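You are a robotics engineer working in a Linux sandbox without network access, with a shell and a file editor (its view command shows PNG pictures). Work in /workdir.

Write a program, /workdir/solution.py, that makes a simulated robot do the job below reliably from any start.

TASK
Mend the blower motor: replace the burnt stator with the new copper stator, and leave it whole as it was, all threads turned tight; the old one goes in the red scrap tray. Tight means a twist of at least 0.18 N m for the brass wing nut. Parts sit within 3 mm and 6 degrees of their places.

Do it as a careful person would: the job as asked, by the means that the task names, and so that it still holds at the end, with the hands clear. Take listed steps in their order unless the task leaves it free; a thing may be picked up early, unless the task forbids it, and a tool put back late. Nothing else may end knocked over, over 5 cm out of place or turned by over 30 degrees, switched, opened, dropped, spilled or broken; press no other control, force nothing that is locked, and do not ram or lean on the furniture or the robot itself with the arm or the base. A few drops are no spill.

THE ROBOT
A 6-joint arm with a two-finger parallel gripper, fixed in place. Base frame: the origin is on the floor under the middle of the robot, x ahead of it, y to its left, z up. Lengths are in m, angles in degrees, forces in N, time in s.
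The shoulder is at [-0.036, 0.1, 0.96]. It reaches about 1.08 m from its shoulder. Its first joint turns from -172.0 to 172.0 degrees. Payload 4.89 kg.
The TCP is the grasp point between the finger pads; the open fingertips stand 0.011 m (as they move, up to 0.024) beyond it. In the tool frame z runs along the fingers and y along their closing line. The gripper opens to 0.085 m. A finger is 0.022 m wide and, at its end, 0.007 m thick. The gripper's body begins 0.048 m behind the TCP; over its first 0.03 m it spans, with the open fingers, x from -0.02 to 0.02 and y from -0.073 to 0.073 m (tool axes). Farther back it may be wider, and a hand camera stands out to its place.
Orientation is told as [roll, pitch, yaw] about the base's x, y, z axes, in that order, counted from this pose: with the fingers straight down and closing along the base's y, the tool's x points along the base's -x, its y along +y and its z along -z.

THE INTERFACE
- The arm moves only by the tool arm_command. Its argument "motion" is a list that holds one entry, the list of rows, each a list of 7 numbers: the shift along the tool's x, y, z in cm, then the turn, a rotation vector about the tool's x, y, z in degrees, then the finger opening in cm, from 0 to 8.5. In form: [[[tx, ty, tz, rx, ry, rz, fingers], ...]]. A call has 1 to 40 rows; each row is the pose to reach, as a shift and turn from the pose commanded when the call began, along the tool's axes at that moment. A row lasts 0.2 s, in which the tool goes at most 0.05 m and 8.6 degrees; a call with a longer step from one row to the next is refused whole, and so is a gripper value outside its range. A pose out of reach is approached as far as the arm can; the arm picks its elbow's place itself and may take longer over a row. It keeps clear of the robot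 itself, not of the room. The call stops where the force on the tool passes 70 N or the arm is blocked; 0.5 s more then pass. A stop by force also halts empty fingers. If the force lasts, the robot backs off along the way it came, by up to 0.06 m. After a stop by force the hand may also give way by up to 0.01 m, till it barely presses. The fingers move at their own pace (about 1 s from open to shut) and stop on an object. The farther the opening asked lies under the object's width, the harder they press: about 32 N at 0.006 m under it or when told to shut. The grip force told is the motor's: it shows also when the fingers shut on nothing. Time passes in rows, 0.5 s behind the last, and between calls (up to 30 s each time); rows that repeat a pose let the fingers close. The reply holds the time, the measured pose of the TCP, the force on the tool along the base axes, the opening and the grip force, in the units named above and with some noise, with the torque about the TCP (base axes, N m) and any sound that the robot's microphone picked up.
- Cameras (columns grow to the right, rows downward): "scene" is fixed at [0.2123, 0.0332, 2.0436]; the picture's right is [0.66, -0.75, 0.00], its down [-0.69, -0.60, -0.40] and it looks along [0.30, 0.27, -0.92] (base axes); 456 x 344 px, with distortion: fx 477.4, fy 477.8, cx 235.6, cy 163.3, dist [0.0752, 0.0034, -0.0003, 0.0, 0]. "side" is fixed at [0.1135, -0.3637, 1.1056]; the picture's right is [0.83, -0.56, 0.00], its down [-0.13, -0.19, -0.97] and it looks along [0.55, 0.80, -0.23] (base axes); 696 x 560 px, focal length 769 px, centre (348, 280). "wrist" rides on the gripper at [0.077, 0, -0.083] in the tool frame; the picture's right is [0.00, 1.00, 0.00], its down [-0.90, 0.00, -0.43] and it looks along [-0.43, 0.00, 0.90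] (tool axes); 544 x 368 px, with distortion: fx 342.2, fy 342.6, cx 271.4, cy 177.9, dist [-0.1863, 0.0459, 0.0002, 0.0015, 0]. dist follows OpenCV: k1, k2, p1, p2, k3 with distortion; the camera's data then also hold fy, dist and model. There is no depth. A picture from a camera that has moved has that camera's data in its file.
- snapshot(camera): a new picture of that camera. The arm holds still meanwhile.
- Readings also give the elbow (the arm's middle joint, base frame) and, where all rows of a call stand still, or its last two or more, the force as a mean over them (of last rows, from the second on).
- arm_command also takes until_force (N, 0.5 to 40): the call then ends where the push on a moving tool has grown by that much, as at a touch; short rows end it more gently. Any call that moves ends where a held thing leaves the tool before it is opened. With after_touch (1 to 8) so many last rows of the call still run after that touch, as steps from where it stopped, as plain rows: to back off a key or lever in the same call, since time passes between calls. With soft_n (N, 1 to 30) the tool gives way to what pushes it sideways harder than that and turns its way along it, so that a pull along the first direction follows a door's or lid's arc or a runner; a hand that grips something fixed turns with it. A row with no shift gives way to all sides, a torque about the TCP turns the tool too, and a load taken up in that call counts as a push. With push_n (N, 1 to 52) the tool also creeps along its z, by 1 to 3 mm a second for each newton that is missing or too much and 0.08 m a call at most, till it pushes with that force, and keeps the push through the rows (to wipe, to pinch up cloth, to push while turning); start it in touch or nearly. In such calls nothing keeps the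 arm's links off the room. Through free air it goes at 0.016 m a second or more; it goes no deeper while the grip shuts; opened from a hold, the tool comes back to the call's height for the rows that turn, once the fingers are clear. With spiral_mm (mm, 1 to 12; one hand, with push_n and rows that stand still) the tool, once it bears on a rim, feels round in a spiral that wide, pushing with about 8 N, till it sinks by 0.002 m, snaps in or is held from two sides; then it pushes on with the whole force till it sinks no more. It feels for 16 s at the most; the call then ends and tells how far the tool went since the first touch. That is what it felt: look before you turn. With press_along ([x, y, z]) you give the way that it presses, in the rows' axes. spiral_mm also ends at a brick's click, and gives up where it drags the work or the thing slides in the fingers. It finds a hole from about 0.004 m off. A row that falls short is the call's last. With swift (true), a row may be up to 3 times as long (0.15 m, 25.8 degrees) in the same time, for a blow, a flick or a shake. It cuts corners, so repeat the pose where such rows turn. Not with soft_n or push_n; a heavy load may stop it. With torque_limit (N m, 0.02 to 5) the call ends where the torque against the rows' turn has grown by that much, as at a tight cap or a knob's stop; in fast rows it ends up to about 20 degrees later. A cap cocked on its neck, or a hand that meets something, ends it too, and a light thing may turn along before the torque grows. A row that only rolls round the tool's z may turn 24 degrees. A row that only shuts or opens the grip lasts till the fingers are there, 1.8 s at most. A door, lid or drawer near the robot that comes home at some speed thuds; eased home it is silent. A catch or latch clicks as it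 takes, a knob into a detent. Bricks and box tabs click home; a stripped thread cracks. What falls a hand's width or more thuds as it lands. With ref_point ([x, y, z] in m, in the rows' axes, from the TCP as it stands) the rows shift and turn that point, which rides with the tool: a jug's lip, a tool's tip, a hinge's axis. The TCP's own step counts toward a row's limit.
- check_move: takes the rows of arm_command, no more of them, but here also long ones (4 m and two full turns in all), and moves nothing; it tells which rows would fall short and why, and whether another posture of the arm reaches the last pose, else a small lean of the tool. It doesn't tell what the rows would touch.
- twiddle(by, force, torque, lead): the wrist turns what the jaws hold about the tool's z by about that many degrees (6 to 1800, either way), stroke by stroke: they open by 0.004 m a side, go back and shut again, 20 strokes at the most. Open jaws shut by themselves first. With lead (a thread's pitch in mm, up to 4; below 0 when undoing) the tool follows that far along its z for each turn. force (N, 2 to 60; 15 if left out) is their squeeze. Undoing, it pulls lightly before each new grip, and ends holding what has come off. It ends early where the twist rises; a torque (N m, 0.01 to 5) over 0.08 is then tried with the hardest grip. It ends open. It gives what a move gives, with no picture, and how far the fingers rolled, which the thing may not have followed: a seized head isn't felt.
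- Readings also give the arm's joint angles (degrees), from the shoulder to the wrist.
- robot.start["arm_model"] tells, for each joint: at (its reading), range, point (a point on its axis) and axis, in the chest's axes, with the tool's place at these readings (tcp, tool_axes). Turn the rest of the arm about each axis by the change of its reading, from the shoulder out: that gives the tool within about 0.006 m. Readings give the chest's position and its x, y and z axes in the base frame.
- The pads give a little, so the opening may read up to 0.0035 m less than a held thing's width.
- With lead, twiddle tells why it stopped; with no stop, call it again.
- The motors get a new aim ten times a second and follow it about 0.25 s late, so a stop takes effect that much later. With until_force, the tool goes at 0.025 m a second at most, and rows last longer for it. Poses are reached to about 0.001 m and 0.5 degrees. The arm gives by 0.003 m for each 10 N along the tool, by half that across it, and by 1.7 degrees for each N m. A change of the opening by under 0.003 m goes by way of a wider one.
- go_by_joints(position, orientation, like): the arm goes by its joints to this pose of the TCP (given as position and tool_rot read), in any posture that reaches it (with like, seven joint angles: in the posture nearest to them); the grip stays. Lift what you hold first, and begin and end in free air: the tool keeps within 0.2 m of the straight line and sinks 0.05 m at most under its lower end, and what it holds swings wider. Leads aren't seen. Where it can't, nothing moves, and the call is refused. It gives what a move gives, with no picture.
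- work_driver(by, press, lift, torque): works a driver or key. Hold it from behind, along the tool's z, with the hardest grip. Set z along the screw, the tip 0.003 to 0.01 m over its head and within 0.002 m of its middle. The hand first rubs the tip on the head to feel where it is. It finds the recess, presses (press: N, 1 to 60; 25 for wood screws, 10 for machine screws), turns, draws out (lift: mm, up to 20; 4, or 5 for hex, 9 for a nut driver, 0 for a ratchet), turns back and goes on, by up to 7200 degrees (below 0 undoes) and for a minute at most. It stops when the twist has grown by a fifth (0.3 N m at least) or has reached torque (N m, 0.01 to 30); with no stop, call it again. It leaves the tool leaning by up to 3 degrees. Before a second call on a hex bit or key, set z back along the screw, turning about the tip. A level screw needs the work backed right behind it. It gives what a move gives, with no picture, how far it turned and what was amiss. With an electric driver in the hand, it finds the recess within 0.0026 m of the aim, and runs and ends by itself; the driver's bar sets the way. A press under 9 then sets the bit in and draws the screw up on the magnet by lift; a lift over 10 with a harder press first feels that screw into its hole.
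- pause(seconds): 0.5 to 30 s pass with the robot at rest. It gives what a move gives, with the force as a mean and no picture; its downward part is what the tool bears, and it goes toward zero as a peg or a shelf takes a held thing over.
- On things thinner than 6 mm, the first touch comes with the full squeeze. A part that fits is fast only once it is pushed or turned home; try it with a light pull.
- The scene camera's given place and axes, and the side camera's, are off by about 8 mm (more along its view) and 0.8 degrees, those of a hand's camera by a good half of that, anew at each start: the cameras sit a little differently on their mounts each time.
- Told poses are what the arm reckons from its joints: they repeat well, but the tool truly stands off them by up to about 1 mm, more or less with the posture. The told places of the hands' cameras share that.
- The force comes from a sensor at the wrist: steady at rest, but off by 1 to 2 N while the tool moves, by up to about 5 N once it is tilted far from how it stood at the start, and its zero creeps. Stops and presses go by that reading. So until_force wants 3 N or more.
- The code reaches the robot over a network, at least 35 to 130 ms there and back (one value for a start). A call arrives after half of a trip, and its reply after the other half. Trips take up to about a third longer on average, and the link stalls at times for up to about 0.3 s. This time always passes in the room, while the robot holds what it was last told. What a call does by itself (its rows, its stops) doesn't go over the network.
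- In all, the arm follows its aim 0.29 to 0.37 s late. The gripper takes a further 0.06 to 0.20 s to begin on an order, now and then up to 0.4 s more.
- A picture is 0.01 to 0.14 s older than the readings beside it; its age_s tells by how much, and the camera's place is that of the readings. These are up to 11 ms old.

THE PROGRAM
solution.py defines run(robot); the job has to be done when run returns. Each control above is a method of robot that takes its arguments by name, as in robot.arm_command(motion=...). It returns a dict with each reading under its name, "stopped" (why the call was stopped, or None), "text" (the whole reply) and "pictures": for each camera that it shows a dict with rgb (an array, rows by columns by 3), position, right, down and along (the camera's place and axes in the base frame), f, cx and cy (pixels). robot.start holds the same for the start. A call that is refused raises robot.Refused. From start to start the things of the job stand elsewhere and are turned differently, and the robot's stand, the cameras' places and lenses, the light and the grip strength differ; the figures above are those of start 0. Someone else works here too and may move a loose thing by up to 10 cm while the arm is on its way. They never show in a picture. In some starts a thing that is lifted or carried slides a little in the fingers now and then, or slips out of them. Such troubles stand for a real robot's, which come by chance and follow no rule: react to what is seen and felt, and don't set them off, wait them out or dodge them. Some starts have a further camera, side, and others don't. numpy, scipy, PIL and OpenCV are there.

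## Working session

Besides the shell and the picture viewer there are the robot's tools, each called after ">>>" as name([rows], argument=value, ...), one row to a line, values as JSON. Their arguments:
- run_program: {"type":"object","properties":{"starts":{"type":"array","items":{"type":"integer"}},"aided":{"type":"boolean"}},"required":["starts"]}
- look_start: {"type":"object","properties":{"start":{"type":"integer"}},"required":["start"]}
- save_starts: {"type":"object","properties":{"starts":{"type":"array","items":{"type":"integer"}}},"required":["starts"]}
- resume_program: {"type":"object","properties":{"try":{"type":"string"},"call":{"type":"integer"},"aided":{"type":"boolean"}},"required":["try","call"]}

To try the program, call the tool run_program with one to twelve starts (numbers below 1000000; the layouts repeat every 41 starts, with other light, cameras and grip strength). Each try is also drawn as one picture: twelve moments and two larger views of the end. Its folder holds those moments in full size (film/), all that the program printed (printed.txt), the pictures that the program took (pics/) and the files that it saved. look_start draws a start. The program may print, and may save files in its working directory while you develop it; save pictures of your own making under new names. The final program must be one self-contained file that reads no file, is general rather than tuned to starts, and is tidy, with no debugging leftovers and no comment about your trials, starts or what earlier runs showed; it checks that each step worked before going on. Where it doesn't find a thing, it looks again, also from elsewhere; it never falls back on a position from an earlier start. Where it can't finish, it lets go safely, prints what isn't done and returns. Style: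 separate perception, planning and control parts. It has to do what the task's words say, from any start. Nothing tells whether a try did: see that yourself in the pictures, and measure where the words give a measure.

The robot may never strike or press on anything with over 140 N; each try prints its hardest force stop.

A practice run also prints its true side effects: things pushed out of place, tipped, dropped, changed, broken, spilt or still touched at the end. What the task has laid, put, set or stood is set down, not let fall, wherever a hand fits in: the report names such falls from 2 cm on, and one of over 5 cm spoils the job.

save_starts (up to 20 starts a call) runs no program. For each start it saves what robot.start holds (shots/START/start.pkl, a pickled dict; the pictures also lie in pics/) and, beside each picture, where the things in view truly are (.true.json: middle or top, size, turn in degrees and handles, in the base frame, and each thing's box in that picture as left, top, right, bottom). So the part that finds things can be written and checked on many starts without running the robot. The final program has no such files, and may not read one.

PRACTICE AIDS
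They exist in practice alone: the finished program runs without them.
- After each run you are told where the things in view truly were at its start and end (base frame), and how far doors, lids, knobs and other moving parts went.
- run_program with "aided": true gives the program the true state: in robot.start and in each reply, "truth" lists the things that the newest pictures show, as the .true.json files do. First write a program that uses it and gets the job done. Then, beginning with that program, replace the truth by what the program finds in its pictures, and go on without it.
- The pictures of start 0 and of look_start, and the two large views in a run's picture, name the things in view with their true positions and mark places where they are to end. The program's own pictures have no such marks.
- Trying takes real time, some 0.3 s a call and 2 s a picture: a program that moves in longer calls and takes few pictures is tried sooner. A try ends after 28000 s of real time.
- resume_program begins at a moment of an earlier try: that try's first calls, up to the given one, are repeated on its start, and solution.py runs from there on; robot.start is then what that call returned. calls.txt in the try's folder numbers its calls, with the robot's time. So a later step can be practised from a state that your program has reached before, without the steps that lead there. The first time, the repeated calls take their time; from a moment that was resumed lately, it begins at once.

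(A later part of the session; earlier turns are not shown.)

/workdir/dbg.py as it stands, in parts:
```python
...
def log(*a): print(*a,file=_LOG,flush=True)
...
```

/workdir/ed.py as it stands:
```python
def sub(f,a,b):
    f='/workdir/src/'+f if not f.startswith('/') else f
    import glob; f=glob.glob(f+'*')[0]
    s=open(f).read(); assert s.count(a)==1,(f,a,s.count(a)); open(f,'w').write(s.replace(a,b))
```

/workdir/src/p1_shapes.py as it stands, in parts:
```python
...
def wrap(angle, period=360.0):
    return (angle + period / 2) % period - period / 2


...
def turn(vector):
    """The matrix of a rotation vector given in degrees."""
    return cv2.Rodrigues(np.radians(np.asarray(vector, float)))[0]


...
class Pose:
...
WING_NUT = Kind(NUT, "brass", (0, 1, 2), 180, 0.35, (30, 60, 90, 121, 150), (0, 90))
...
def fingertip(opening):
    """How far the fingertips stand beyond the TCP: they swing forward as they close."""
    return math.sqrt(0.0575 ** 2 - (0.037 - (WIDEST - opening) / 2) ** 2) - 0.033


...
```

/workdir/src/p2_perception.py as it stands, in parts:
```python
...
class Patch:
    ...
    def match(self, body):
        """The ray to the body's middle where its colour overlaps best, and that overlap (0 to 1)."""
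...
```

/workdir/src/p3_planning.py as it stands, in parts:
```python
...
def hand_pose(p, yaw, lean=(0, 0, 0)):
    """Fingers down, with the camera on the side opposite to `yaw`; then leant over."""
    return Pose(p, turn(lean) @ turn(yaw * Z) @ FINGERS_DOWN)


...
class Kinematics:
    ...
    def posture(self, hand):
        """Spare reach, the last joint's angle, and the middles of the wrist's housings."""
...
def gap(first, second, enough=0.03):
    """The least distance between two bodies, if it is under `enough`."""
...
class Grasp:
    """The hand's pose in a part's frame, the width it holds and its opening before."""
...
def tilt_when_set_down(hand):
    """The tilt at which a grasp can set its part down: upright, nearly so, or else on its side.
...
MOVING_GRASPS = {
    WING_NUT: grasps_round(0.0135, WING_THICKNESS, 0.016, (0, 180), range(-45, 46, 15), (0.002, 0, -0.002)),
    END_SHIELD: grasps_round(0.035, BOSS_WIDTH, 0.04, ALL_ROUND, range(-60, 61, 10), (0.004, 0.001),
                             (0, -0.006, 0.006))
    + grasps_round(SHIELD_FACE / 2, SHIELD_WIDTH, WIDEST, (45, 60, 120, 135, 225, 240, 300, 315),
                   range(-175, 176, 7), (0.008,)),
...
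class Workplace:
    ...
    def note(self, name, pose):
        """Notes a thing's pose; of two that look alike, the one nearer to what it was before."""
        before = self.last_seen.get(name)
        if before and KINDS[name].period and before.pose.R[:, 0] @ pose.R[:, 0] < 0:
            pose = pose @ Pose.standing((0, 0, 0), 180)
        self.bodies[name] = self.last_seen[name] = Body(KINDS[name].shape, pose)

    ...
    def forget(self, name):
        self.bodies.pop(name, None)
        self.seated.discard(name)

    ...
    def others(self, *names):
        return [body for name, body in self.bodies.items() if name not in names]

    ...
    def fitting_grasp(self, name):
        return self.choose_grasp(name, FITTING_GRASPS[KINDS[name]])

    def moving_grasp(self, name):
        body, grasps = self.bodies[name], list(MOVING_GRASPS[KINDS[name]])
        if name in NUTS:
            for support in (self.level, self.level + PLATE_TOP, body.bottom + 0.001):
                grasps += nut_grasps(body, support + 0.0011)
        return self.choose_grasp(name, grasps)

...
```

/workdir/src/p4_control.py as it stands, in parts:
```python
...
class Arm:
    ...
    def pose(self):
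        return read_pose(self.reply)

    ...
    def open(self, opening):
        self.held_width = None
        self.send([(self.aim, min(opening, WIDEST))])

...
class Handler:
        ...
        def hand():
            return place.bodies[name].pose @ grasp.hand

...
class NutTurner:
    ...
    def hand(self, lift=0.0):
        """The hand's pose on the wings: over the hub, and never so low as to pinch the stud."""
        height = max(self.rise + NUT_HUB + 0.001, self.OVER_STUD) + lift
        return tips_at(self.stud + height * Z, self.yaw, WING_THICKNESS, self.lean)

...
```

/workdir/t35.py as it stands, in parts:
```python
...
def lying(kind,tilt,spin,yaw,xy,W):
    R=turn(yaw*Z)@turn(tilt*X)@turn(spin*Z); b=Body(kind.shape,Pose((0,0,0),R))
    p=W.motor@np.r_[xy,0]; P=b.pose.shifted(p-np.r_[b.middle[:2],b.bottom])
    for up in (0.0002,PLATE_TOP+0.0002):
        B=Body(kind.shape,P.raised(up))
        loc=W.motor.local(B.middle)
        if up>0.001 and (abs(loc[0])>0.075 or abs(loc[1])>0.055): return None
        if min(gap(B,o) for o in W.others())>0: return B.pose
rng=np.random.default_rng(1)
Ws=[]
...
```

```bash
cd /workdir && awk '/STEP put the old/,0' runs/033_start19/log.txt | head -40 | cut -c1-230; cat t40.py
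```

```text
STEP put the old stator in the tray call 141 t 384.4
  142 t390 go.move.gsend 12  0.5951 0.2143 0.9075 | 0.1 -0.1 -26.0 F 0.6 0.6 0.0 Tz 0.01 w 0.0852 0.0  
  143 snap wrist scrap_old_stator.locate.examine
  144 t394 go.move.gsend 14  0.6129 0.1621 0.9074 | 0.1 -0.1 63.9 F 0.5 0.1 -0.1 Tz 0.02 w 0.0852 0.0  
  145 snap wrist scrap_old_stator.locate.examine
IDENT 145 tray ov 0.94 ed 0.82 err [ 0.1 -0.2 -0.1] tilt 0/0 dyaw -0.2
  146 t397 go.move.gsend 11  0.6806 0.4804 0.8891 | 0.3 0.0 44.8 F -0.2 0.2 0.0 Tz 0.01 w 0.0784 0.1  
  147 t401 pick.feel.gsend 14 until=4 0.6804 0.4803 0.8283 | 0.3 0.0 44.8 F 0.1 -0.1 0.1 Tz 0.02 w 0.0784 0.1  
  148 t402 pick.move.gsend 2  0.6804 0.4802 0.8284 | 0.3 0.0 44.8 F 0.32 0.02 0.21 Tz 0.02 w 0.0784 0.1  
  149 t404 grip.open.gsend 1  0.6803 0.4803 0.8285 | 0.3 0.0 44.8 F 0.37 -0.07 0.34 Tz 0.02 w 0.0621 28.1  
TOOK old stator lean 0 in part 0 w 0.0621/0.0620
  150 t409 lift.feel.gsend 22 until=20 0.6804 0.4802 0.9294 | 0.3 0.0 44.8 F 0.8 -0.2 -4.8 Tz -0.01 w 0.0621 28.2  
  151 t411 go.move.gsend 13  0.6632 0.3822 0.9312 | 0.1 -0.3 30.6 F 0.9 0.6 -0.1 Tz 0.02 w 0.0532 0.1 stopped in row 6: the held thing left the tool; the commanded pose is now the measured one 
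UPSET 151 the part slipped out of the fingers
  152 t412 recover.open.gsend 1  0.6628 0.3853 0.9319 | 0.1 -0.4 31.0 F 0.58 0.08 0.18 Tz 0.02 w 0.0612 0.0  
  153 t415 recover.feel.gsend 12 until=20 0.6632 0.3852 0.9817 | 0.1 -0.4 31.0 F 0.8 0.1 -0.5 Tz -0.02 w 0.0612 0.1  
  154 t418 go.move.gsend 10  0.5965 0.2167 0.9083 | 0.1 -0.1 -25.5 F 0.8 0.1 0.1 Tz 0.02 w 0.0852 0.0  
  155 t419 go.move.gsend 2  0.5938 0.2152 0.908 | 0.1 0.0 -25.5 F 0.8 0.5 -0.1 Tz 0.01 w 0.0852 0.2  
  156 snap wrist scrap_old_stator.locate.examine
  157 t423 go.move.gsend 14  0.6121 0.1634 0.9079 | 0.1 -0.1 64.4 F 0.6 0.4 0.2 Tz 0.0 w 0.0852 0.2  
  158 snap wrist scrap_old_stator.locate.examine
IDENT 158 tray ov 0.93 ed 0.83 err [ 0.1 -0.1 -0.1] tilt 0/0 dyaw -0.2
  159 t426 go.move.gsend 8  0.6061 0.3481 0.9706 | -0.2 0.1 33.0 F 0.3 -0.5 -0.3 Tz 0.0 w 0.0852 0.0  
  160 snap wrist locate_if_loose.locate.look_at
FIND old stator ov 0.33 ed 0.24 err [-213.4   47.6  734.9] tilt 0/180 dyaw 14.0; ov 0.30 ed 0.24 err [-204.8   48.9  734.9] tilt 0/180 dyaw 14.0;
  161 t430 go.move.gsend 11  0.4669 0.5205 0.8557 | 0.0 0.1 97.8 F 0.7 0.1 -0.2 Tz 0.01 w 0.0852 0.1  
  162 t432 go.move.gsend 2  0.4701 0.521 0.8555 | 0.1 0.1 97.7 F 0.4 0.0 0.2 Tz 0.02 w 0.0852 0.0  
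  163 snap wrist locate_if_loose.locate.examine
  164 t435 go.move.gsend 14  0.4568 0.5309 0.8557 | -0.1 0.1 8.2 F 0.5 0.2 -0.2 Tz 0.01 w 0.0852 0.1  
  165 snap wrist locate_if_loose.locate.examine
IDENT 165 old stator ov 0.26 ed 0.33 err [-245.1   57.9  741.6] tilt 69/180 dyaw 13.7
IDENT 165 old stator ov 0.28 ed 0.41 err [-256.5   56.9  755.1] tilt 69/180 dyaw 13.9
  166 t439 go.move.gsend 2  0.4649 0.5317 0.856 | -0.1 0.1 7.5 F 0.8 -0.1 0.0 Tz 0.01 w 0.0852 0.1  
  167 snap wrist locate_if_loose.locate.examine
  168 t443 go.move.gsend 14  0.479 0.5223 0.856 | 0.0 0.0 97.3 F 0.1 -0.1 0.0 Tz 0.01 w 0.0852 0.0  
  169 snap wrist locate_if_loose.locate.examine
IDENT 169 old stator ov 0.20 ed 0.28 err [-240.5   61.8  751.7] tilt 77/180 dyaw 19.2
IDENT 169 old stator ov 0.25 ed 0.25 err [-260.8   49.4  761.4] tilt 74/180 dyaw 15.6
  170 t449 go.move.gsend 10  0.6067 0.437 0.9795 | -0.2 -0.1 39.1 F 0.6 0.0 0.0 Tz 0.0 w 0.0852 0.1  
  171 snap wrist locate_if_loose.locate.look_at
exec(open('dev.py').read())
run,name,crop=sys.argv[1],sys.argv[2],int(sys.argv[3])
S={s.i:s for s in shots('runs/'+run)}
ims=[]
for i in map(int,sys.argv[4:]):
    if i not in S: print('no',i); continue
    s=S[i]; W=s.place(); b=W.bodies.get(name)
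    print(i,s.tag,[(W.motor.local(np.array(t['centre'])+s.off).round(4),t.get('tilt'),t['yaw']) for t in s.t(name)], b and (W.motor.local(b.middle).round(4), round(b.bottom-W.level,4)))
    ims.append(label(draw(s.view(),[b] if b else [],180/crop if crop else 0.8,crop or None,blockers=W.others(name)),str(i)))
save('v/a.png',ims,4 if crop else 3)
```

View /workdir/runs/033_start19/film.png

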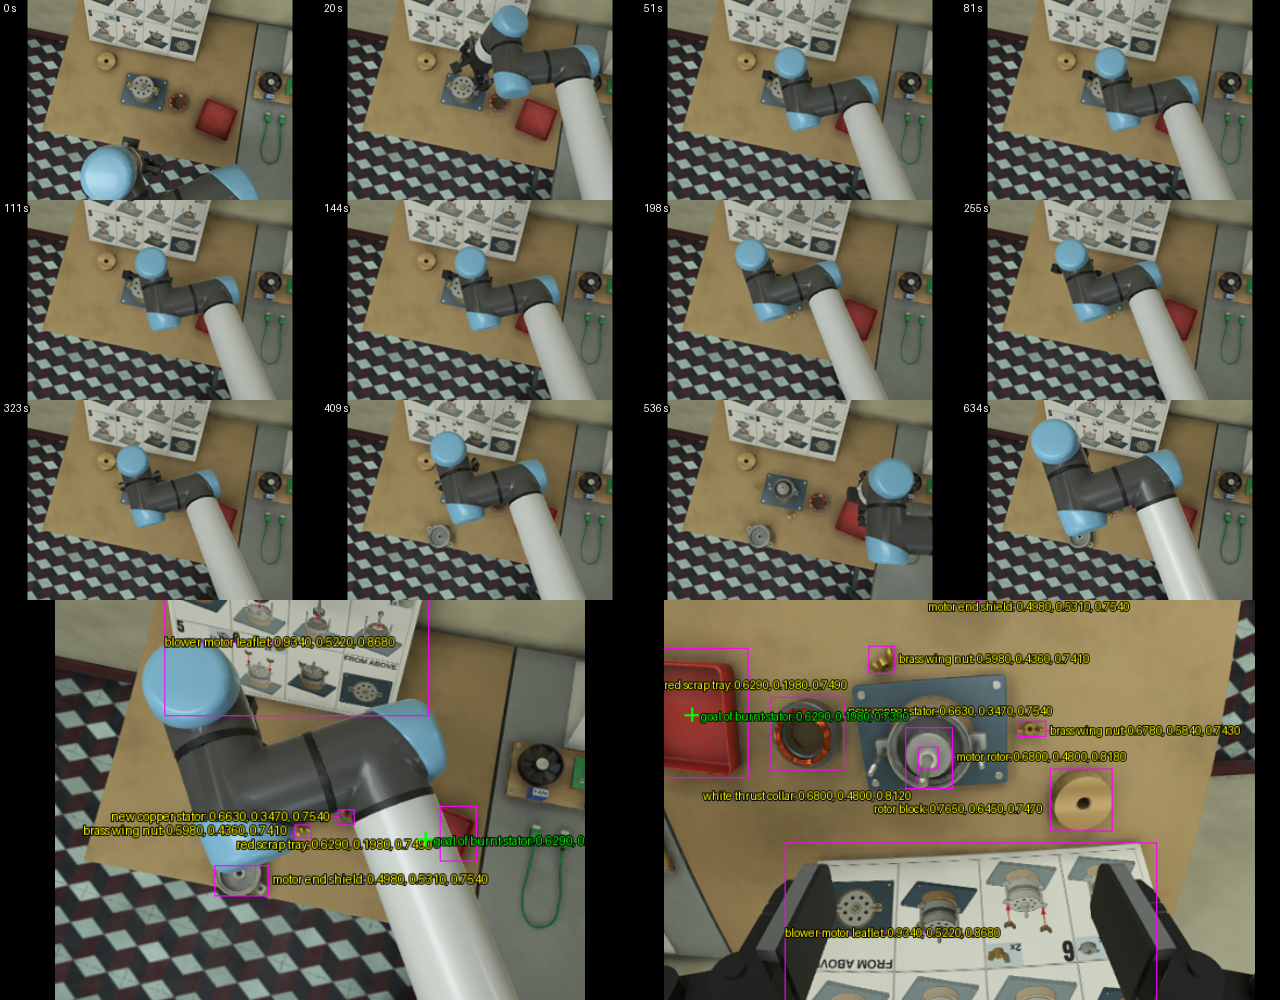

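```bash
cd /workdir && cat > t50.py <<'E'
import glob,re,collections
took=collections.Counter(); rows=[]
for run in sorted(glob.glob('runs/0[23]*_start*')):
    try: L=open(run+'/log.txt').read().split('\n')
    except: continue
    name=None; last=''
    for i,l in enumerate(L):
        m=re.match(r'TOOK (.*?) lean (\d+) in part (\d+) w ([\d.]+)',l)
        if m: name=m[1]+(' coil' if 'stator' in m[1] and float(m[4])<0.066 else ''); took[name.replace('left ','').replace('right ','')]+=1; t0=float(re.search(r' t(\d+)',L[i-1])[1]) if re.search(r' t(\d+)',L[i-1]) else 0
        if l.startswith('UPSET') and 'slipped' in l:
            p=L[i-1].split(); rows.append((name,run[5:],p[0],float(p[1][1:])-t0,p[2],p[3],L[i-1].split(' w ')[-1][:34]))
print(took)
for r in sorted(rows,key=lambda r:str(r[0])): print(*r)
E
python3 t50.py
```

```text
Counter({'nut': 532, 'end shield': 229, 'new stator': 122, 'old stator coil': 108, 'old stator': 39, 'new stator coil': 5})
end shield 024_start8 187 3.0 pick.lift.feel 11 0.013 0.0 stopped in row 9: the he
end shield 025_start4 110 10.0 park.set_down.feel 10 0.0128 0.2 stopped in row 10: the 
end shield 032_start11 242 4.0 lift.feel.gsend 11 0.0132 0.0 stopped in row 11: the 
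end shield 032_start20 110 7.0 go.move.gsend 10 0.0127 0.0 stopped in row 9: the h
left nut 025_start6 104 1.0 take_nut_off.lift.feel 6 0.0 25.3  
left nut 027_start4 405 4.0 go.move.gsend 5 0.0 33.7  
left nut 027_start9 119 4.0 go.move.gsend 6 0.0 14.8  
left nut 030_start22 105 3.0 carry.go.move 8 0.0 23.3 stopped in row 3: the hel
left nut 032_start20 365 5.0 go.move.gsend 5 0.0 20.3  
new stator 025_start21 170 3.0 pick.lift.feel 11 0.064 0.1 stopped in row 11: the h
new stator 025_start29 145 5.0 carry.go.move 10 0.0639 0.0 stopped in row 5: the h
new stator 025_start9 162 3.0 pick.lift.feel 11 0.0641 0.2 stopped in row 10: the 
new stator 026_start22 160 5.0 carry.go.move 10 0.0644 0.1 stopped in row 7: the h
new stator 027_start8 230 2.0 lift.feel.gsend 7 0.0644 0.0 stopped in row 7: the h
new stator 030_start5 445 4.0 carry.go.move 4 0.0642 0.1  
new stator 031_start41 145 3.0 pick.lift.feel 11 0.064 0.1 stopped in row 10: the h
old stator 027_start25 171 2.0 lift.feel.gsend 7 0.064 0.1 stopped in row 7: the he
old stator 027_start25 211 3.0 lift.feel.gsend 7 0.0675 18.0  
old stator 027_start25 250 4.0 go.move.gsend 9 0.064 0.1 stopped in row 4: the he
old stator 030_start0 539 7.0 carry.go.move 12 0.0644 0.1 stopped in row 11: the 
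old stator 030_start22 567 5.0 carry.go.move 9 0.0644 0.1 stopped in row 8: the h
old stator 030_start8 473 10.0 carry.go.move 20 0.0644 0.0 stopped in row 20: the 
old stator coil 025_start9 120 3.0 pick.lift.feel 22 0.0531 0.1 stopped in row 13: the 
old stator coil 027_start4 169 3.0 lift.feel.gsend 11 0.0531 0.0 stopped in row 9: the h
old stator coil 030_start22 414 5.0 pick.lift.feel 22 0.0511 0.1  
old stator coil 033_start17 209 1.0 lift.feel.gsend 22 0.0536 1.0 stopped in row 5: the h
old stator coil 033_start19 151 7.0 go.move.gsend 13 0.0532 0.1 stopped in row 6: the h
old stator coil 033_start27 162 2.0 lift.feel.gsend 22 0.0532 0.1 stopped in row 7: the h
right nut 026_start20 55 2.0 take_nut_off.lift.feel 6 0.0 23.0  
right nut 026_start22 61 4.0 carry.go.move 7 0.0 24.1 stopped in row 7: the hel
right nut 029_start0 344 2.0 pick.lift.feel 11 0.0 25.4 stopped in row 10: the he
right nut 029_start12 236 2.0 pick.lift.feel 11 0.0192 0.1 stopped in row 5: the h
right nut 029_start12 265 10.0 park.set_down.feel 10 0.0185 0.1 stopped in row 3: the h
right nut 029_start8 60 4.0 carry.go.move 8 0.0 13.4  
right nut 029_start8 147 13.0 park.set_down.feel 10 0.0205 3.6 stopped in row 9: the f
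right nut 029_start8 347 6.0 carry.go.move 20 0.0187 0.1 stopped in row 10: the 
right nut 029_start8 367 7.0 carry.go.move 12 0.0194 0.0  
right nut 029_start8 384 11.0 carry.go.move 39 0.0202 0.0 stopped in row 36: the 
right nut 030_start9 162 2.0 pick.lift.feel 11 0.0 32.9 stopped in row 10: the he
right nut 032_start17 60 4.0 go.move.gsend 9 0.0 31.2  
right nut 033_start17 331 2.0 lift.feel.gsend 12 0.0203 0.0 stopped in row 10: the 
```

```bash
cd /workdir && grep -n -A45 "^DROP 329" runs/033_start24/log.txt | cut -c1-200 | grep -v " snap " | tail -22; python3 t40.py 033_start24 'left nut' 60 353 355 359 361
```

```text
441-  339 t770 go.move.gsend 28  0.7281 0.6155 0.8272 | 0.1 0.0 -77.3 F -0.1 -0.2 -0.2 Tz 0.01 w 0.0853 0.1  
443-  341 t777 go.move.gsend 29  0.7281 0.6157 0.8269 | 0.1 0.1 87.7 F -0.4 -0.3 0.2 Tz 0.01 w 0.0853 0.0  
445-IDENT 342 left nut ov 0.04 ed 0.22 err [ 83.  104.8   7.1] tilt 0/0 dyaw 51.5
446-IDENT 342 left nut ov 0.04 ed 0.20 err [ 80.  104.9  11.7] tilt 0/0 dyaw 18.7
447-  343 t783 go.move.gsend 12  0.6561 0.4859 0.9787 | -0.1 -0.2 39.5 F -0.1 0.2 -0.2 Tz 0.0 w 0.0853 0.1  
449-FIND left nut ov 0.36 ed 0.26 err [81.  78.4 -8. ] tilt 0/0 dyaw -13.2;
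450-  345 t790 go.move.gsend 20  0.7394 0.6063 0.8229 | 0.0 -0.2 -78.2 F -0.5 0.0 -0.6 Tz 0.01 w 0.0853 0.1  
452-  347 t797 go.move.gsend 29  0.7401 0.6059 0.8222 | 0.2 0.1 86.9 F -0.4 0.2 -0.4 Tz 0.01 w 0.0853 0.1  
454-IDENT 348 left nut ov 0.22 ed 0.08 err [ 88.7  90.4 -20.7] tilt 0/0 dyaw -88.2
455-IDENT 348 left nut ov 0.22 ed 0.21 err [ 98.6 102.3 -37.4] tilt 103/0 dyaw 20.9
456-  349 t804 go.move.gsend 15  0.6293 0.3156 0.9787 | 0.0 -0.2 29.3 F -0.8 0.5 -0.5 Tz 0.02 w 0.0853 0.0  
458-FIND left nut
459-  351 t807 go.move.gsend 11  0.6421 0.6383 0.9783 | 0.0 0.3 47.6 F -0.2 -0.4 -0.4 Tz 0.01 w 0.0853 0.0  
461-FIND left nut ov 0.58 ed 0.65 err [ 3.  -2.2  2.3] tilt 30/0 dyaw 1.2; ov 0.66 ed 0.54 err [ 5.3 -1.7 -5.9] tilt 30/0 dyaw -0.2;
462-  353 t814 go.move.gsend 15  0.723 0.5976 0.8598 | -0.2 -0.1 -48.8 F -0.5 0.2 -0.2 Tz 0.02 w 0.0853 0.0  
464-  355 t816 go.move.gsend 9  0.7318 0.5871 0.8326 | 0.2 -0.1 -93.6 F 0.0 -0.3 0.1 Tz 0.01 w 0.0853 0.0  
466-IDENT 356 left nut ov 0.64 ed 0.73 err [-0.6 -0.6  0. ] tilt 0/0 dyaw -1.8
467-UPSET 356 there is no way to grasp the left nut
468-  357 t820 recover.open.gsend 1  0.7318 0.5872 0.8327 | 0.2 -0.1 -93.6 F -0.18 0.39 0.17 Tz 0.0 w 0.0853 0.0  
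469-  358 t823 recover.feel.gsend 12 until=20 0.7316 0.5873 0.8823 | 0.2 -0.1 -93.6 F 0.1 0.5 -0.5 Tz 0.0 w 0.0853 0.1  
470-  359 t825 go.move.gsend 7  0.7352 0.5999 0.8577 | -0.1 0.0 -123.6 F 0.2 0.1 -0.3 Tz 0.02 w 0.0853 0.1  
472-  361 t828 go.move.gsend 12  0.7203 0.5986 0.8578 | -0.1 0.0 -48.7 F 0.7 0.1 -0.4 Tz 0.01 w 0.0853 0.0  
no 353
no 355
no 359
no 361Traceback (most recent call last):
  File "/workdir/t40.py", line 10, in <module>
    save('v/a.png',ims,4 if crop else 3)
    ~~~~^^^^^^^^^^^^^^^^^^^^^^^^^^^^^^^^
  File "<string>", line 19, in save
ValueError: max() iterable argument is empty
```

```bash
cd /workdir && awk '/^DROP 469/,0' runs/033_start15/log.txt | cut -c1-190 | grep -v " snap " | grep -v "go.move" | head -70
```

```text
DROP 469 left nut carry at [-0.047  0.     0.119]
UPSET 470 dropped
  471 t1048 recover.open.gsend 1  0.7467 -0.2847 0.8875 | 0.0 0.0 27.3 F 1.51 1.0 1.19 Tz 0.03 w 0.0209 0.0  
  472 t1052 recover.feel.gsend 12 until=20 0.7465 -0.2848 0.9383 | 0.0 0.0 27.3 F 1.6 0.7 0.4 Tz 0.03 w 0.0209 0.0  
FIND left nut ov 0.25 ed 0.49 err [28.  36.6 15.6] tilt 59/0 dyaw -58.4; ov 0.38 ed 0.31 err [-12.7 -97.9  -2.4] tilt 121/180 dyaw 60.9;
IDENT 478 left nut ov 0.35 ed 0.36 err [34.9 33.7  2.2] tilt 62/0 dyaw -10.2
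IDENT 478 left nut ov 0.31 ed 0.42 err [33.8 33.5 -1.6] tilt 151/0 dyaw 11.9
IDENT 482 left nut ov 0.07 ed 0.10 err [  1.2 -95.8 -26.7] tilt 0/180 dyaw -65.1
IDENT 482 left nut ov 0.06 ed 0.10 err [ 13.8 -92.3 -52. ] tilt 0/180 dyaw -61.6
FIND left nut ov 0.37 ed 0.37 err [ -17.2 -103.2    2.2] tilt 31/180 dyaw -72.3;
IDENT 488 left nut ov 0.08 ed 0.08 err [ -7.2 -96.8 -18. ] tilt 0/180 dyaw -30.4
IDENT 488 left nut ov 0.10 ed 0.14 err [  6.  -97.2 -36.7] tilt 0/180 dyaw -80.9
FIND left nut
FIND left nut ov 0.71 ed 0.46 err [-0.9  1.2 -0.1] tilt 152/180 dyaw -1.8;
IDENT 496 left nut ov 0.76 ed 0.48 err [-2.2 -1.4  3.5] tilt 65/180 dyaw 14.4
JUDGE 498 left nut ov 0.71 ed 0.35 err [-2.4 -2.   3.5] tilt 65/180 dyaw 14.0
  499 t1114 pick.move.gsend 1  0.8466 -0.2007 0.7987 | 11.0 34.7 -133.3 F 1.8 -1.2 1.0 Tz 0.19 w 0.0157 0.0  
  500 t1117 pick.feel.gsend 10 until=4 0.8657 -0.1912 0.7684 | 11.0 34.7 -133.3 F 1.9 -1.0 1.2 Tz 0.17 w 0.0157 0.0  
JUDGE 501 left nut ov 0.69 ed 0.32 err [-1.8 -2.3  3.5] tilt 65/180 dyaw 14.1
  502 t1118 pick.move.gsend 2  0.8664 -0.1914 0.7683 | 11.0 34.7 -133.3 F 1.8 -1.0 1.5 Tz 0.17 w 0.0157 0.1  
  503 t1120 grip.open.gsend 1  0.8664 -0.1915 0.7686 | 11.0 34.7 -133.3 F 1.59 -1.05 1.67 Tz 0.18 w 0.0 30.8  
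  504 t1121 take.open.gsend 1  0.8664 -0.1915 0.7685 | 11.0 34.7 -133.3 F 1.49 -1.02 1.3 Tz 0.14 w 0.0159 0.1  
UPSET 504 the fingers missed the left nut
  505 t1122 recover.open.gsend 1  0.8664 -0.1915 0.7686 | 11.0 34.7 -133.3 F 1.34 -0.88 1.18 Tz 0.14 w 0.0241 0.0  
  506 t1125 recover.feel.gsend 12 until=20 0.8402 -0.2051 0.8086 | 11.0 34.7 -133.3 F 1.8 -0.9 0.7 Tz 0.16 w 0.0241 0.1  
IDENT 510 left nut ov 0.78 ed 0.48 err [-1.7 -1.3  3.2] tilt 62/180 dyaw 7.8
JUDGE 512 left nut ov 0.67 ed 0.37 err [-2.3 -1.6  3.2] tilt 62/180 dyaw 8.1
  513 t1139 pick.move.gsend 1  0.8828 -0.1797 0.8007 | 0.0 0.3 -39.2 F 1.2 0.4 0.9 Tz 0.04 w 0.0316 0.1  
  514 t1141 pick.feel.gsend 10 until=4 0.8827 -0.1803 0.7694 | 0.1 0.3 -39.2 F 0.8 0.7 1.4 Tz 0.04 w 0.0316 0.4 stopped in row 10: the force on the tool changed by as much as was asked; the 
UPSET 514 the fingers met something on the way to the left nut
  515 t1142 recover.open.gsend 1  0.8826 -0.1802 0.7692 | 0.1 0.2 -39.2 F 1.01 0.55 0.86 Tz 0.03 w 0.0397 0.1  
  516 t1146 recover.feel.gsend 12 until=20 0.8824 -0.18 0.8192 | 0.1 0.3 -39.2 F 1.2 0.6 0.3 Tz 0.01 w 0.0397 0.1  
IDENT 520 left nut ov 0.78 ed 0.48 err [-3.  -2.2  6.2] tilt 60/180 dyaw 8.0
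JUDGE 522 left nut ov 0.57 ed 0.18 err [-3.4 -2.2  6.2] tilt 60/180 dyaw 8.1
  523 t1157 pick.move.gsend 1  0.8735 -0.1743 0.7999 | -0.1 -15.0 -38.7 F 2.2 0.6 1.0 Tz -0.04 w 0.0319 0.1  
  524 t1160 pick.feel.gsend 10 until=4 0.8793 -0.1796 0.7687 | 0.0 -15.0 -38.7 F 2.2 0.8 2.3 Tz -0.03 w 0.0325 0.4 stopped in row 10: the force on the tool changed by as much as was asked; t
UPSET 524 the fingers met something on the way to the left nut
  525 t1161 recover.open.gsend 1  0.8793 -0.1795 0.7686 | 0.0 -15.0 -38.7 F 2.22 0.89 1.57 Tz -0.06 w 0.04 0.2  
  526 t1164 recover.feel.gsend 12 until=20 0.8693 -0.171 0.8168 | 0.0 -15.0 -38.7 F 1.7 -0.3 1.2 Tz -0.02 w 0.0403 0.0  
IDENT 530 left nut ov 0.77 ed 0.50 
JUDGE 532 left nut ov 0.69 ed 0.28 
  533 t1176 pick.move.gsend 1  0.8909 -0.1883 0.8001 | -0.1 15.2 -39.5 F 0.9 0.3 0.4 Tz 0.07 w 0.0307 0.0  
  534 t1179 pick.feel.gsend 10 until=4 0.8826 -0.1807 0.7611 | -0.1 15.1 -39.5 F 0.7 0.8 0.2 Tz 0.08 w 0.0307 0.1  
JUDGE 535 left nut ov 0.65 ed 0.23 
UPSET 535 the left nut is not where it was
  536 t1180 recover.open.gsend 1  0.8826 -0.1807 0.7611 | -0.1 15.1 -39.0 F 0.42 0.44 0.56 Tz 0.06 w 0.0389 0.0  
  537 t1183 recover.feel.gsend 12 until=20 0.8926 -0.1896 0.8094 | -0.1 15.1 -39.0 F 0.7 0.9 -0.1 Tz 0.07 w 0.0391 0.0  
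FIND left nut ov 0.73 ed 0.56 ;
IDENT 543 left nut ov 0.78 ed 0.45 
JUDGE 545 left nut ov 0.59 ed 0.27 
  546 t1204 pick.move.gsend 1  0.8794 -0.1846 0.8 | 0.0 0.0 142.0 F 1.0 0.9 0.9 Tz 0.03 w 0.0325 0.2  
  547 t1206 pick.feel.gsend 10 until=4 0.8791 -0.1846 0.77 | -0.1 0.0 142.0 F 1.5 0.8 1.1 Tz 0.02 w 0.0328 0.1 stopped in row 9: the force on the tool changed by as much as was asked; the co
UPSET 547 the fingers met something on the way to the left nut
STUCK 547 the same step goes wrong again and again
  548 t1208 recover.open.gsend 1  0.8791 -0.1846 0.7701 | -0.1 0.0 142.0 F 1.16 0.77 0.66 Tz 0.02 w 0.0409 0.0  
  549 t1211 recover.feel.gsend 12 until=20 0.8792 -0.1847 0.8198 | -0.1 0.0 142.0 F 1.3 0.8 0.0 Tz 0.02 w 0.0409 0.0  
  550 t1215 stand_clear.feel.gsend 18 until=20 0.8791 -0.1844 0.9002 | -0.1 0.0 142.0 F 1.0 0.7 -0.2 Tz 0.02 w 0.0409 0.0  
```

```bash
cd /workdir && python3 t40.py 033_start24 'left nut' 90 354 356 360 362 && cp v/a.png v/b.png && python3 t40.py 033_start15 'left nut' 60 494 496 498 501 508 510 512 522 && python3 - <<'E'
import cv2,numpy as np
a=cv2.imread('/workdir/v/b.png'); b=cv2.imread('/workdir/v/a.png')
w=max(a.shape[1],b.shape[1])
pad=lambda i: cv2.copyMakeBorder(i,0,0,0,w-i.shape[1],0)
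cv2.imwrite('/workdir/v/a.png',np.vstack([pad(a),pad(b)]))
E
```

```text
354 fit_nut.locate.examine [(array([-0.06 , -0.001,  0.016]), 0, -34.0), (array([ 0.047, -0.   ,  0.106]), 0, 86.0)] (array([-0.0581,  0.0023,  0.0187]), np.float64(0.0081))
356 fit_nut.locate.examine [(array([-0.06 , -0.001,  0.016]), 0, -34.0), (array([ 0.047, -0.   ,  0.106]), 0, 86.0)] (array([-0.0581,  0.0023,  0.0187]), np.float64(0.0081))
360 fit_nut.locate.examine [(array([-0.06 , -0.001,  0.016]), 0, -34.0), (array([ 0.047, -0.   ,  0.106]), 0, 86.0)] (array([-0.0597, -0.0013,  0.0165]), np.float64(0.008))
362 fit_nut.locate.examine [(array([-0.06 , -0.001,  0.016]), 0, -34.0), (array([ 0.047, -0.   ,  0.106]), 0, 86.0)] (array([-0.0597, -0.0013,  0.0165]), np.float64(0.008))
494 fit_nut.locate.examine [(array([-0.2185,  0.023 ,  0.008 ]), 180, -135.0), (array([0.0467, 0.0001, 0.106 ]), 0, -161.0)] (array([-0.2191,  0.0217,  0.0081]), np.float64(-0.0002))
496 fit_nut.locate.examine [(array([-0.2185,  0.023 ,  0.008 ]), 180, -135.0), (array([0.0467, 0.0001, 0.106 ]), 0, -161.0)] (array([-0.2191,  0.0217,  0.0081]), np.float64(-0.0002))
498 pick_anyhow.pick.confirm [(array([-0.2185,  0.023 ,  0.008 ]), 180, -135.0), (array([0.0467, 0.0001, 0.106 ]), 0, -161.0)] (array([-0.2163,  0.0227,  0.0117]), np.float64(-0.0015))
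501 pick_anyhow.pick.confirm [(array([-0.2185,  0.023 ,  0.008 ]), 180, -135.0), (array([0.0467, 0.0001, 0.106 ]), 0, -161.0)] (array([-0.2157,  0.0229,  0.0117]), np.float64(-0.0015))
508 fit_nut.locate.examine [(array([-0.2206,  0.0237,  0.008 ]), 180, -137.0), (array([0.0467, 0.0001, 0.106 ]), 0, -161.0)] (array([-0.2159,  0.0235,  0.0117]), np.float64(-0.0015))
510 fit_nut.locate.examine [(array([-0.2206,  0.0237,  0.008 ]), 180, -137.0), (array([0.0467, 0.0001, 0.106 ]), 0, -161.0)] (array([-0.2159,  0.0235,  0.0117]), np.float64(-0.0015))
512 pick_anyhow.pick.confirm [(array([-0.2206,  0.0237,  0.008 ]), 180, -137.0), (array([0.0467, 0.0001, 0.106 ]), 0, -161.0)] (array([-0.2188,  0.0236,  0.0114]), np.float64(-0.0017))
522 pick_anyhow.pick.confirm [(array([-0.2206,  0.0237,  0.008 ]), 180, -137.0), (array([0.0467, 0.0001, 0.106 ]), 0, -161.0)] (array([-0.2173,  0.0234,  0.0144]), np.float64(0.0014))
```

View /workdir/v/a.png

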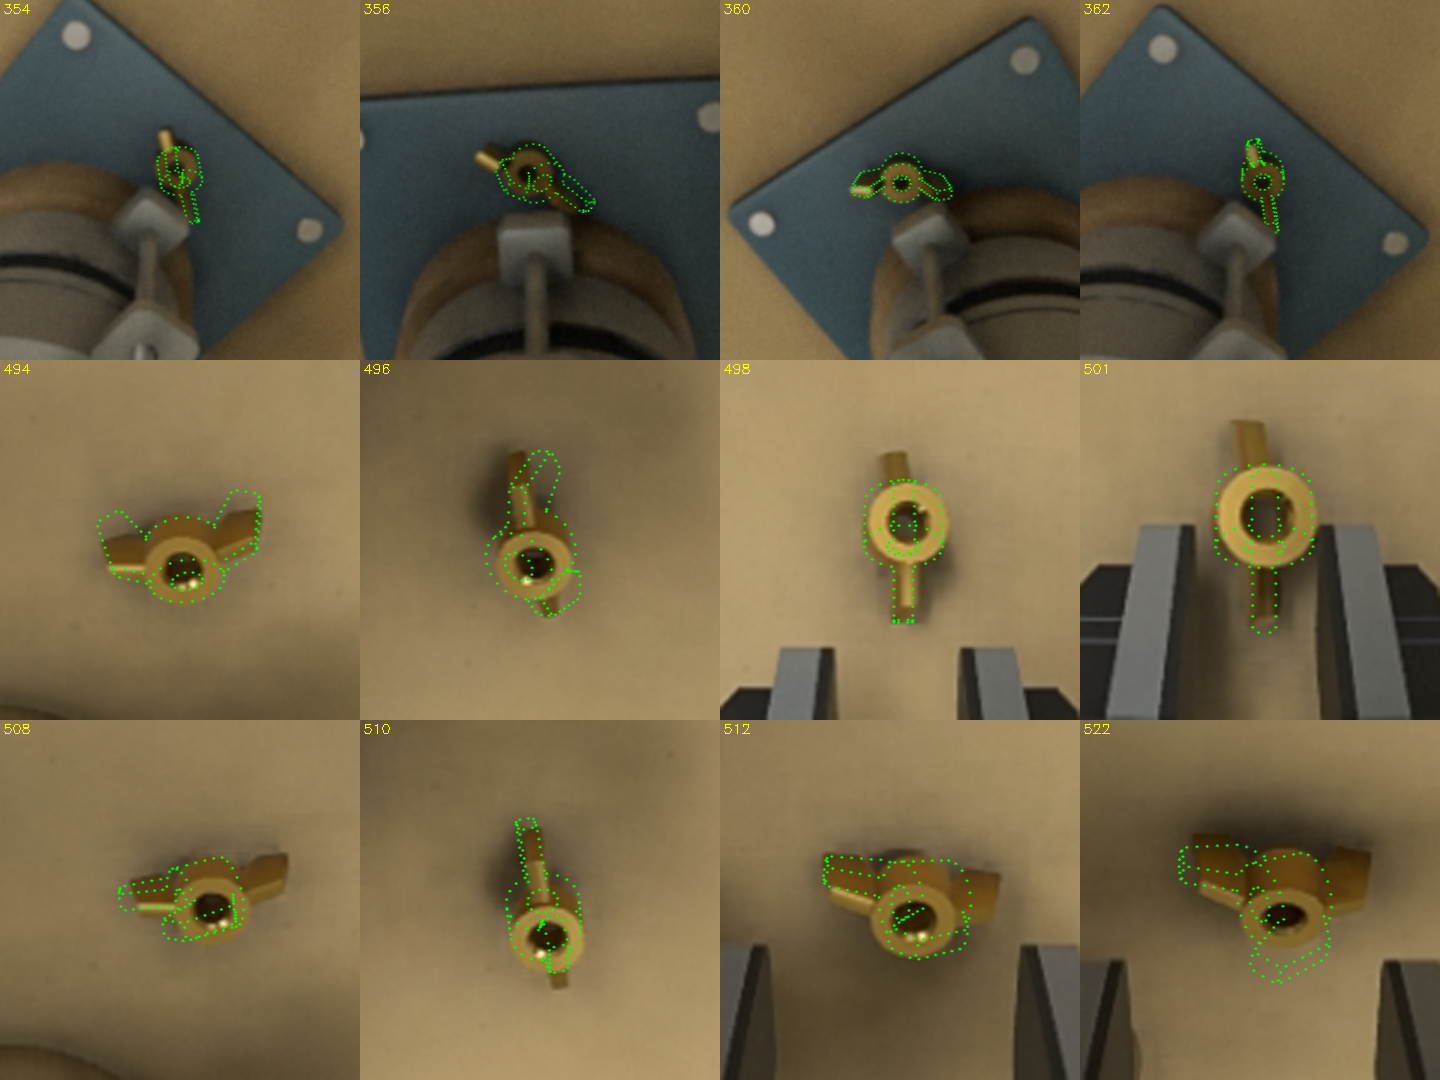

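```bash
cd /workdir && cat t35.py | head -50; sed -n 1,60p dev.py | cut -c1-220
```

```text
exec(open('dev.py').read())
from collections import Counter
def lying(kind,tilt,spin,yaw,xy,W):
    R=turn(yaw*Z)@turn(tilt*X)@turn(spin*Z); b=Body(kind.shape,Pose((0,0,0),R))
    p=W.motor@np.r_[xy,0]; P=b.pose.shifted(p-np.r_[b.middle[:2],b.bottom])
    for up in (0.0002,PLATE_TOP+0.0002):
        B=Body(kind.shape,P.raised(up))
        loc=W.motor.local(B.middle)
        if up>0.001 and (abs(loc[0])>0.075 or abs(loc[1])>0.055): return None
        if min(gap(B,o) for o in W.others())>0: return B.pose
rng=np.random.default_rng(1)
Ws=[]
for st in (8,26,12,22,3,10):
    r=(glob.glob('runs/02[567]_start%d'%st))[0]
    S=shots(r); s=[s for s in S if 'take_nut_off' in s.tag][0]; W=s.place()
    for q in S[:9]:
        if 'survey' in q.tag: W.note_bare_bench(q.view())
    Ws.append(W)
if __name__=='__main__':
  C=Counter(); fails=[]; t0=time.time()
  for k in range(int(sys.argv[1])):
    W=Ws[k%len(Ws)]; name='right nut'; W.forget(name)
    tilt=rng.choice([90,121]); xy=rng.uniform((-0.11,-0.1),(0.11,0.09)); yaw=rng.uniform(0,360)
    P=lying(WING_NUT,tilt,0,yaw,xy,W)
    if P is None: continue
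    W.note(name,P); g=W.moving_grasp(name); on=W.bodies[name].bottom>W.level+0.004
    res='none' if g is None else 'pinch' if g.keeps_tilt else 'right' if tilt_when_set_down(g.hand)<40 else 'move'
    C[(bool(on),int(tilt),res)]+=1
    if g is None: fails.append((k%len(Ws),bool(on),int(tilt),(xy*1000).round().tolist(),round(wrap(yaw-W.motor.yaw)),int(1000*min(gap(W.bodies[name],o) for o in W.others(name))),round(1000*W.kinematics.posture(hand_pose(P.p+0.03*Z,0))[0])))
  print(sorted(C.items()),time.time()-t0)
  for f in fails[:30]: print(f)
import sys,pickle,glob,time
sys.path.insert(0,'/workdir')
exec(''.join(open(f).read() for f in sorted(glob.glob('/workdir/src/p[0-9]_*.py'))))
np.set_printoptions(precision=4,suppress=True,linewidth=170)
def draw(view,bodies,scale=3,crop=None,blockers=(),col=(0,255,0),plain=False):
    pts=[]
    for b in bodies:
        P,_=visible_outline(view,b,blockers); pts.append(view.project(b.pose@P))
    pts=np.vstack(pts) if pts else np.zeros((0,2))
    if crop is None: crop=(0,0,view.rgb.shape[1],view.rgb.shape[0])
    elif np.isscalar(crop):
        c=np.clip(view.project(bodies[0].middle),crop,np.array(view.rgb.shape[1::-1])-crop).astype(int); crop=(c[0]-crop,c[1]-crop,c[0]+crop,c[1]+crop)
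    im=cv2.resize(view.rgb[crop[1]:crop[3],crop[0]:crop[2]],None,fx=scale,fy=scale,interpolation=cv2.INTER_CUBIC)
    if not plain:
      for p in pts: cv2.circle(im,tuple(np.round(((p-crop[:2]+0.5)*scale-0.5)*16).astype(int)),12 if scale>2 else 6,col,-1,cv2.LINE_AA,4)
    return im
def label(im,t): cv2.putText(im,t,(3,13),0,0.45,(255,255,0),1); return im
def save(name,ims,cols):
    H=max(i.shape[0] for i in ims); W=max(i.shape[1] for i in ims); cols=min(cols,len(ims))
    S=np.zeros((H*((len(ims)+cols-1)//cols),W*cols,3),np.uint8)
    for k,i in enumerate(ims): S[k//cols*H:k//cols*H+i.shape[0],k%cols*W:k%cols*W+i.shape[1]]=i if i.ndim==3 else i[...,None]
    cv2.imwrite(name,S[:,:,::-1])
def oldview(f,mount=np.zeros(6)):
    d=pickle.load(open(f,'rb')); a=d['arm']
    hand=Body(hand_shape(round(a['width'],3)),Pose(a['position'],Rotation.from_euler('xyz',a['tool_rot'],degrees=True).as_matrix()@np.diag([-1,1,-1.])))
    name,pic=list(d['pictures'].items())[0]
    v=View(pic,mount,hand if name=='wrist' else None); v.d=d; v.T={t['name']:t for t in d.get('truth',[])}; return v
def tape(run):
    """yields (index, tag, View, truth list) for wrist snapshots, with the calibrated mount"""
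    import re
    T=pickle.load(open(run+'/tape.pkl','rb')); L=open(run+'/log.txt').read()
    m=re.search(r'^CAL \d+ \[(.*?)\] (\S+) (\S+) \[(.*?)\]',L,re.M)
    off=np.array(m[1].split(),float)/1000; mount=np.array(m[4].split(),float)
    t=[t for t in T[0][2]['truth'] if 'shield' in t['name']][0]; M=Pose.standing(np.array([*t['centre'][:2],0.735])+off,t['yaw']+float(m[2]))
    last=T[0][2]; out=[]
    for i,e in enumerate(T[1:],1):
        if e[0]=='snapshot':
            if e[1]['camera']=='wrist': out.append((i,e[3],(lambda e=e,last=last: View(e[2]['pictures']['wrist'],mount,Body(hand_shape(round(max(0,last['width']),3)),read_pose(last)))),e[2].get('truth',[])))
        elif e[0]!='check_move': last=e[2]
    return M,off,out
TN={'right nut':'nut','left nut':'nut','end shield':'shield','old stator':'burnt','new stator':'copper','tray':'scrap'}
class Shot:
    def __init__(s,run,i,e,last,K,T0):
        s.run,s.i,s.e,s.last,s.K,s.tag,s.st=run,i,e,last,K,e[3],e[4]; s.truth=e[2].get('truth',[])
        t=[t for t in T0.get('truth',[]) if 'shield' in t['name']]
        s.off=s.st['motor'][0]-[*t[0]['centre'][:2],0.735] if t else np.zeros(3)
        s.id=run.split('/')[-1].replace('_start','s')+':%d'%i
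    def view(s): return View(s.e[2]['pictures']['wrist'],s.st['mount'],Body(hand_shape(round(max(0,s.last['width']),3)),read_pose(s.last)))
    def place(s):
        W=Workplace(s.K,Pose(*s.st['motor']))
        for n in list(W.bodies):
            if n in KINDS: W.forget(n)
        for n,p in s.st['bodies'].items():
            if n in KINDS: W.note(n,Pose(*p))
        W.seated=set(s.st['seated']); return W
    def held(s):
        h=s.st['held']; return h and (h[0],read_pose(s.last)@Pose(*h[1:]))
    def t(s,name): return [t for t in s.truth if TN[name] in t['name'] and 'tray' not in t['name']]
    def true_pose(s,name,k=0):
        t=s.t(name)[k]; P=Pose.standing((0,0,0),t['yaw']); return P.shifted(np.array(t['centre'])+s.off-P@KINDS[name].shape.middle)
```

```bash
cd /workdir && python3 - <<'E'
from ed import sub
sub('p1','(30, 60, 90, 121, 150), (0, 90))','(30, 60, 90, 121, 150, 180), (0, 90))')
sub('p3','''            elif tilt_when_set_down(hand) < 90:
                yield Grasp(hand, width, width + 0.008, cost + (tilt_when_set_down(hand) / 25) ** 2, 0.004)''','''            elif tilt_when_set_down(hand) < max(90, nut.pose.tilt - 45):
                cost += min(3, (tilt_when_set_down(hand) / 25) ** 2)
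                yield Grasp(hand, width, width + 0.008, cost, 0.004)''')
E
cat > t51.py <<'E'
import sys
a=sys.argv; sys.argv=a[:1]
exec(open('t35.py').read().split("if __name__")[0])
base=list(MOVING_GRASPS[WING_NUT])
def askew(g,ang):
    tip=Pose(fingertip(g.width)*Z)
    return replace(g,hand=g.hand@tip@Pose(R=turn(ang*X))@tip.inverse,width=0.006,tolerance=0.004,keeps_tilt=True,awkwardness=12+abs(ang)/10)
extra=[askew(g,s) for g in base for s in (-30,-15,15,30)]
C=Counter(); t0=time.time(); fails=[]
for k in range(int(a[1])):
    W=Ws[k%len(Ws)]; name='right nut'; W.forget(name)
    tilt=rng.choice([0,0,0,121,121,90,180]); xy=rng.uniform((-0.08,-0.06),(0.08,0.06)); yaw=rng.uniform(0,360)
    P=lying(WING_NUT,tilt,0,yaw,xy,W)
    if P is None: continue
    W.note(name,P); MOVING_GRASPS[WING_NUT]=base
    g=W.fitting_grasp(name) or W.moving_grasp(name); res='ok'
    if g is None:
        MOVING_GRASPS[WING_NUT]=extra; g=W.moving_grasp(name); res='askew' if g else 'none'
        fails.append((res,k%len(Ws),int(tilt),(xy*1000).round().tolist(),round(wrap(yaw-W.motor.yaw,180)),int(1000*min(gap(W.bodies[name],o) for o in W.others(name))),round(1000*W.kinematics.posture(hand_pose(P.p+0.03*Z,0))[0])))
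    C[(int(tilt),res)]+=1
print(sorted(C.items()),time.time()-t0)
for f in sorted(fails)[:50]: print(*f)
E
python3 t51.py 420
```

```text
[((0, 'askew'), 8), ((0, 'none'), 13), ((0, 'ok'), 31), ((90, 'none'), 7), ((90, 'ok'), 14), ((121, 'none'), 6), ((121, 'ok'), 31), ((180, 'none'), 12), ((180, 'ok'), 18)] 192.3172447681427
askew 1 0 [-54.0, -23.0] -79 0 18
askew 1 0 [49.0, -32.0] 36 0 94
askew 2 0 [37.0, 46.0] -24 0 126
askew 3 0 [-71.0, 41.0] -3 0 25
askew 5 0 [-73.0, 54.0] -15 0 -13
askew 5 0 [-47.0, -29.0] 0 0 64
askew 5 0 [-10.0, -54.0] -2 0 109
askew 5 0 [36.0, 44.0] -72 0 67
none 0 0 [-66.0, 7.0] 23 0 -11
none 0 0 [-60.0, 37.0] 29 0 -27
none 0 0 [-59.0, 37.0] -52 0 -26
none 0 0 [-38.0, 41.0] -87 0 -15
none 0 0 [30.0, -41.0] 49 0 92
none 0 0 [53.0, -17.0] 70 0 92
none 0 121 [-63.0, 2.0] 1 0 -2
none 0 180 [-70.0, 39.0] -31 0 -38
none 0 180 [-59.0, -5.0] 85 0 0
none 0 180 [-57.0, 43.0] 66 0 -31
none 1 0 [48.0, 19.0] -75 0 53
none 1 90 [-64.0, -18.0] 38 0 15
none 1 121 [-72.0, 39.0] 22 0 -48
none 1 180 [3.0, 51.0] 11 0 -2
none 2 0 [-43.0, 27.0] 84 0 94
none 2 90 [58.0, -13.0] -14 0 181
none 2 180 [47.0, 31.0] -55 0 142
none 3 0 [-43.0, 41.0] 50 0 42
none 3 90 [-55.0, 31.0] 22 0 51
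none 3 90 [48.0, -37.0] -61 0 159
none 3 121 [-75.0, 37.0] 13 0 19
none 3 121 [-64.0, -3.0] -40 0 62
none 3 180 [-65.0, 12.0] 4 0 51
none 4 0 [-49.0, -16.0] -84 0 84
none 4 90 [52.0, 16.0] -61 0 117
none 4 90 [58.0, -11.0] -37 0 146
none 4 121 [-55.0, -7.0] 61 0 79
none 4 121 [-34.0, -48.0] -3 0 113
none 4 180 [38.0, 40.0] -1 0 87
none 5 0 [-58.0, -9.0] -78 0 43
none 5 0 [-54.0, 26.0] 52 0 20
none 5 0 [52.0, 14.0] -86 0 101
none 5 90 [32.0, 44.0] -52 0 64
none 5 180 [-70.0, 17.0] 37 0 14
none 5 180 [-63.0, 28.0] 33 0 11
none 5 180 [26.0, 51.0] -74 0 54
none 5 180 [53.0, 19.0] 57 0 96
none 5 180 [63.0, -10.0] 5 0 125
```

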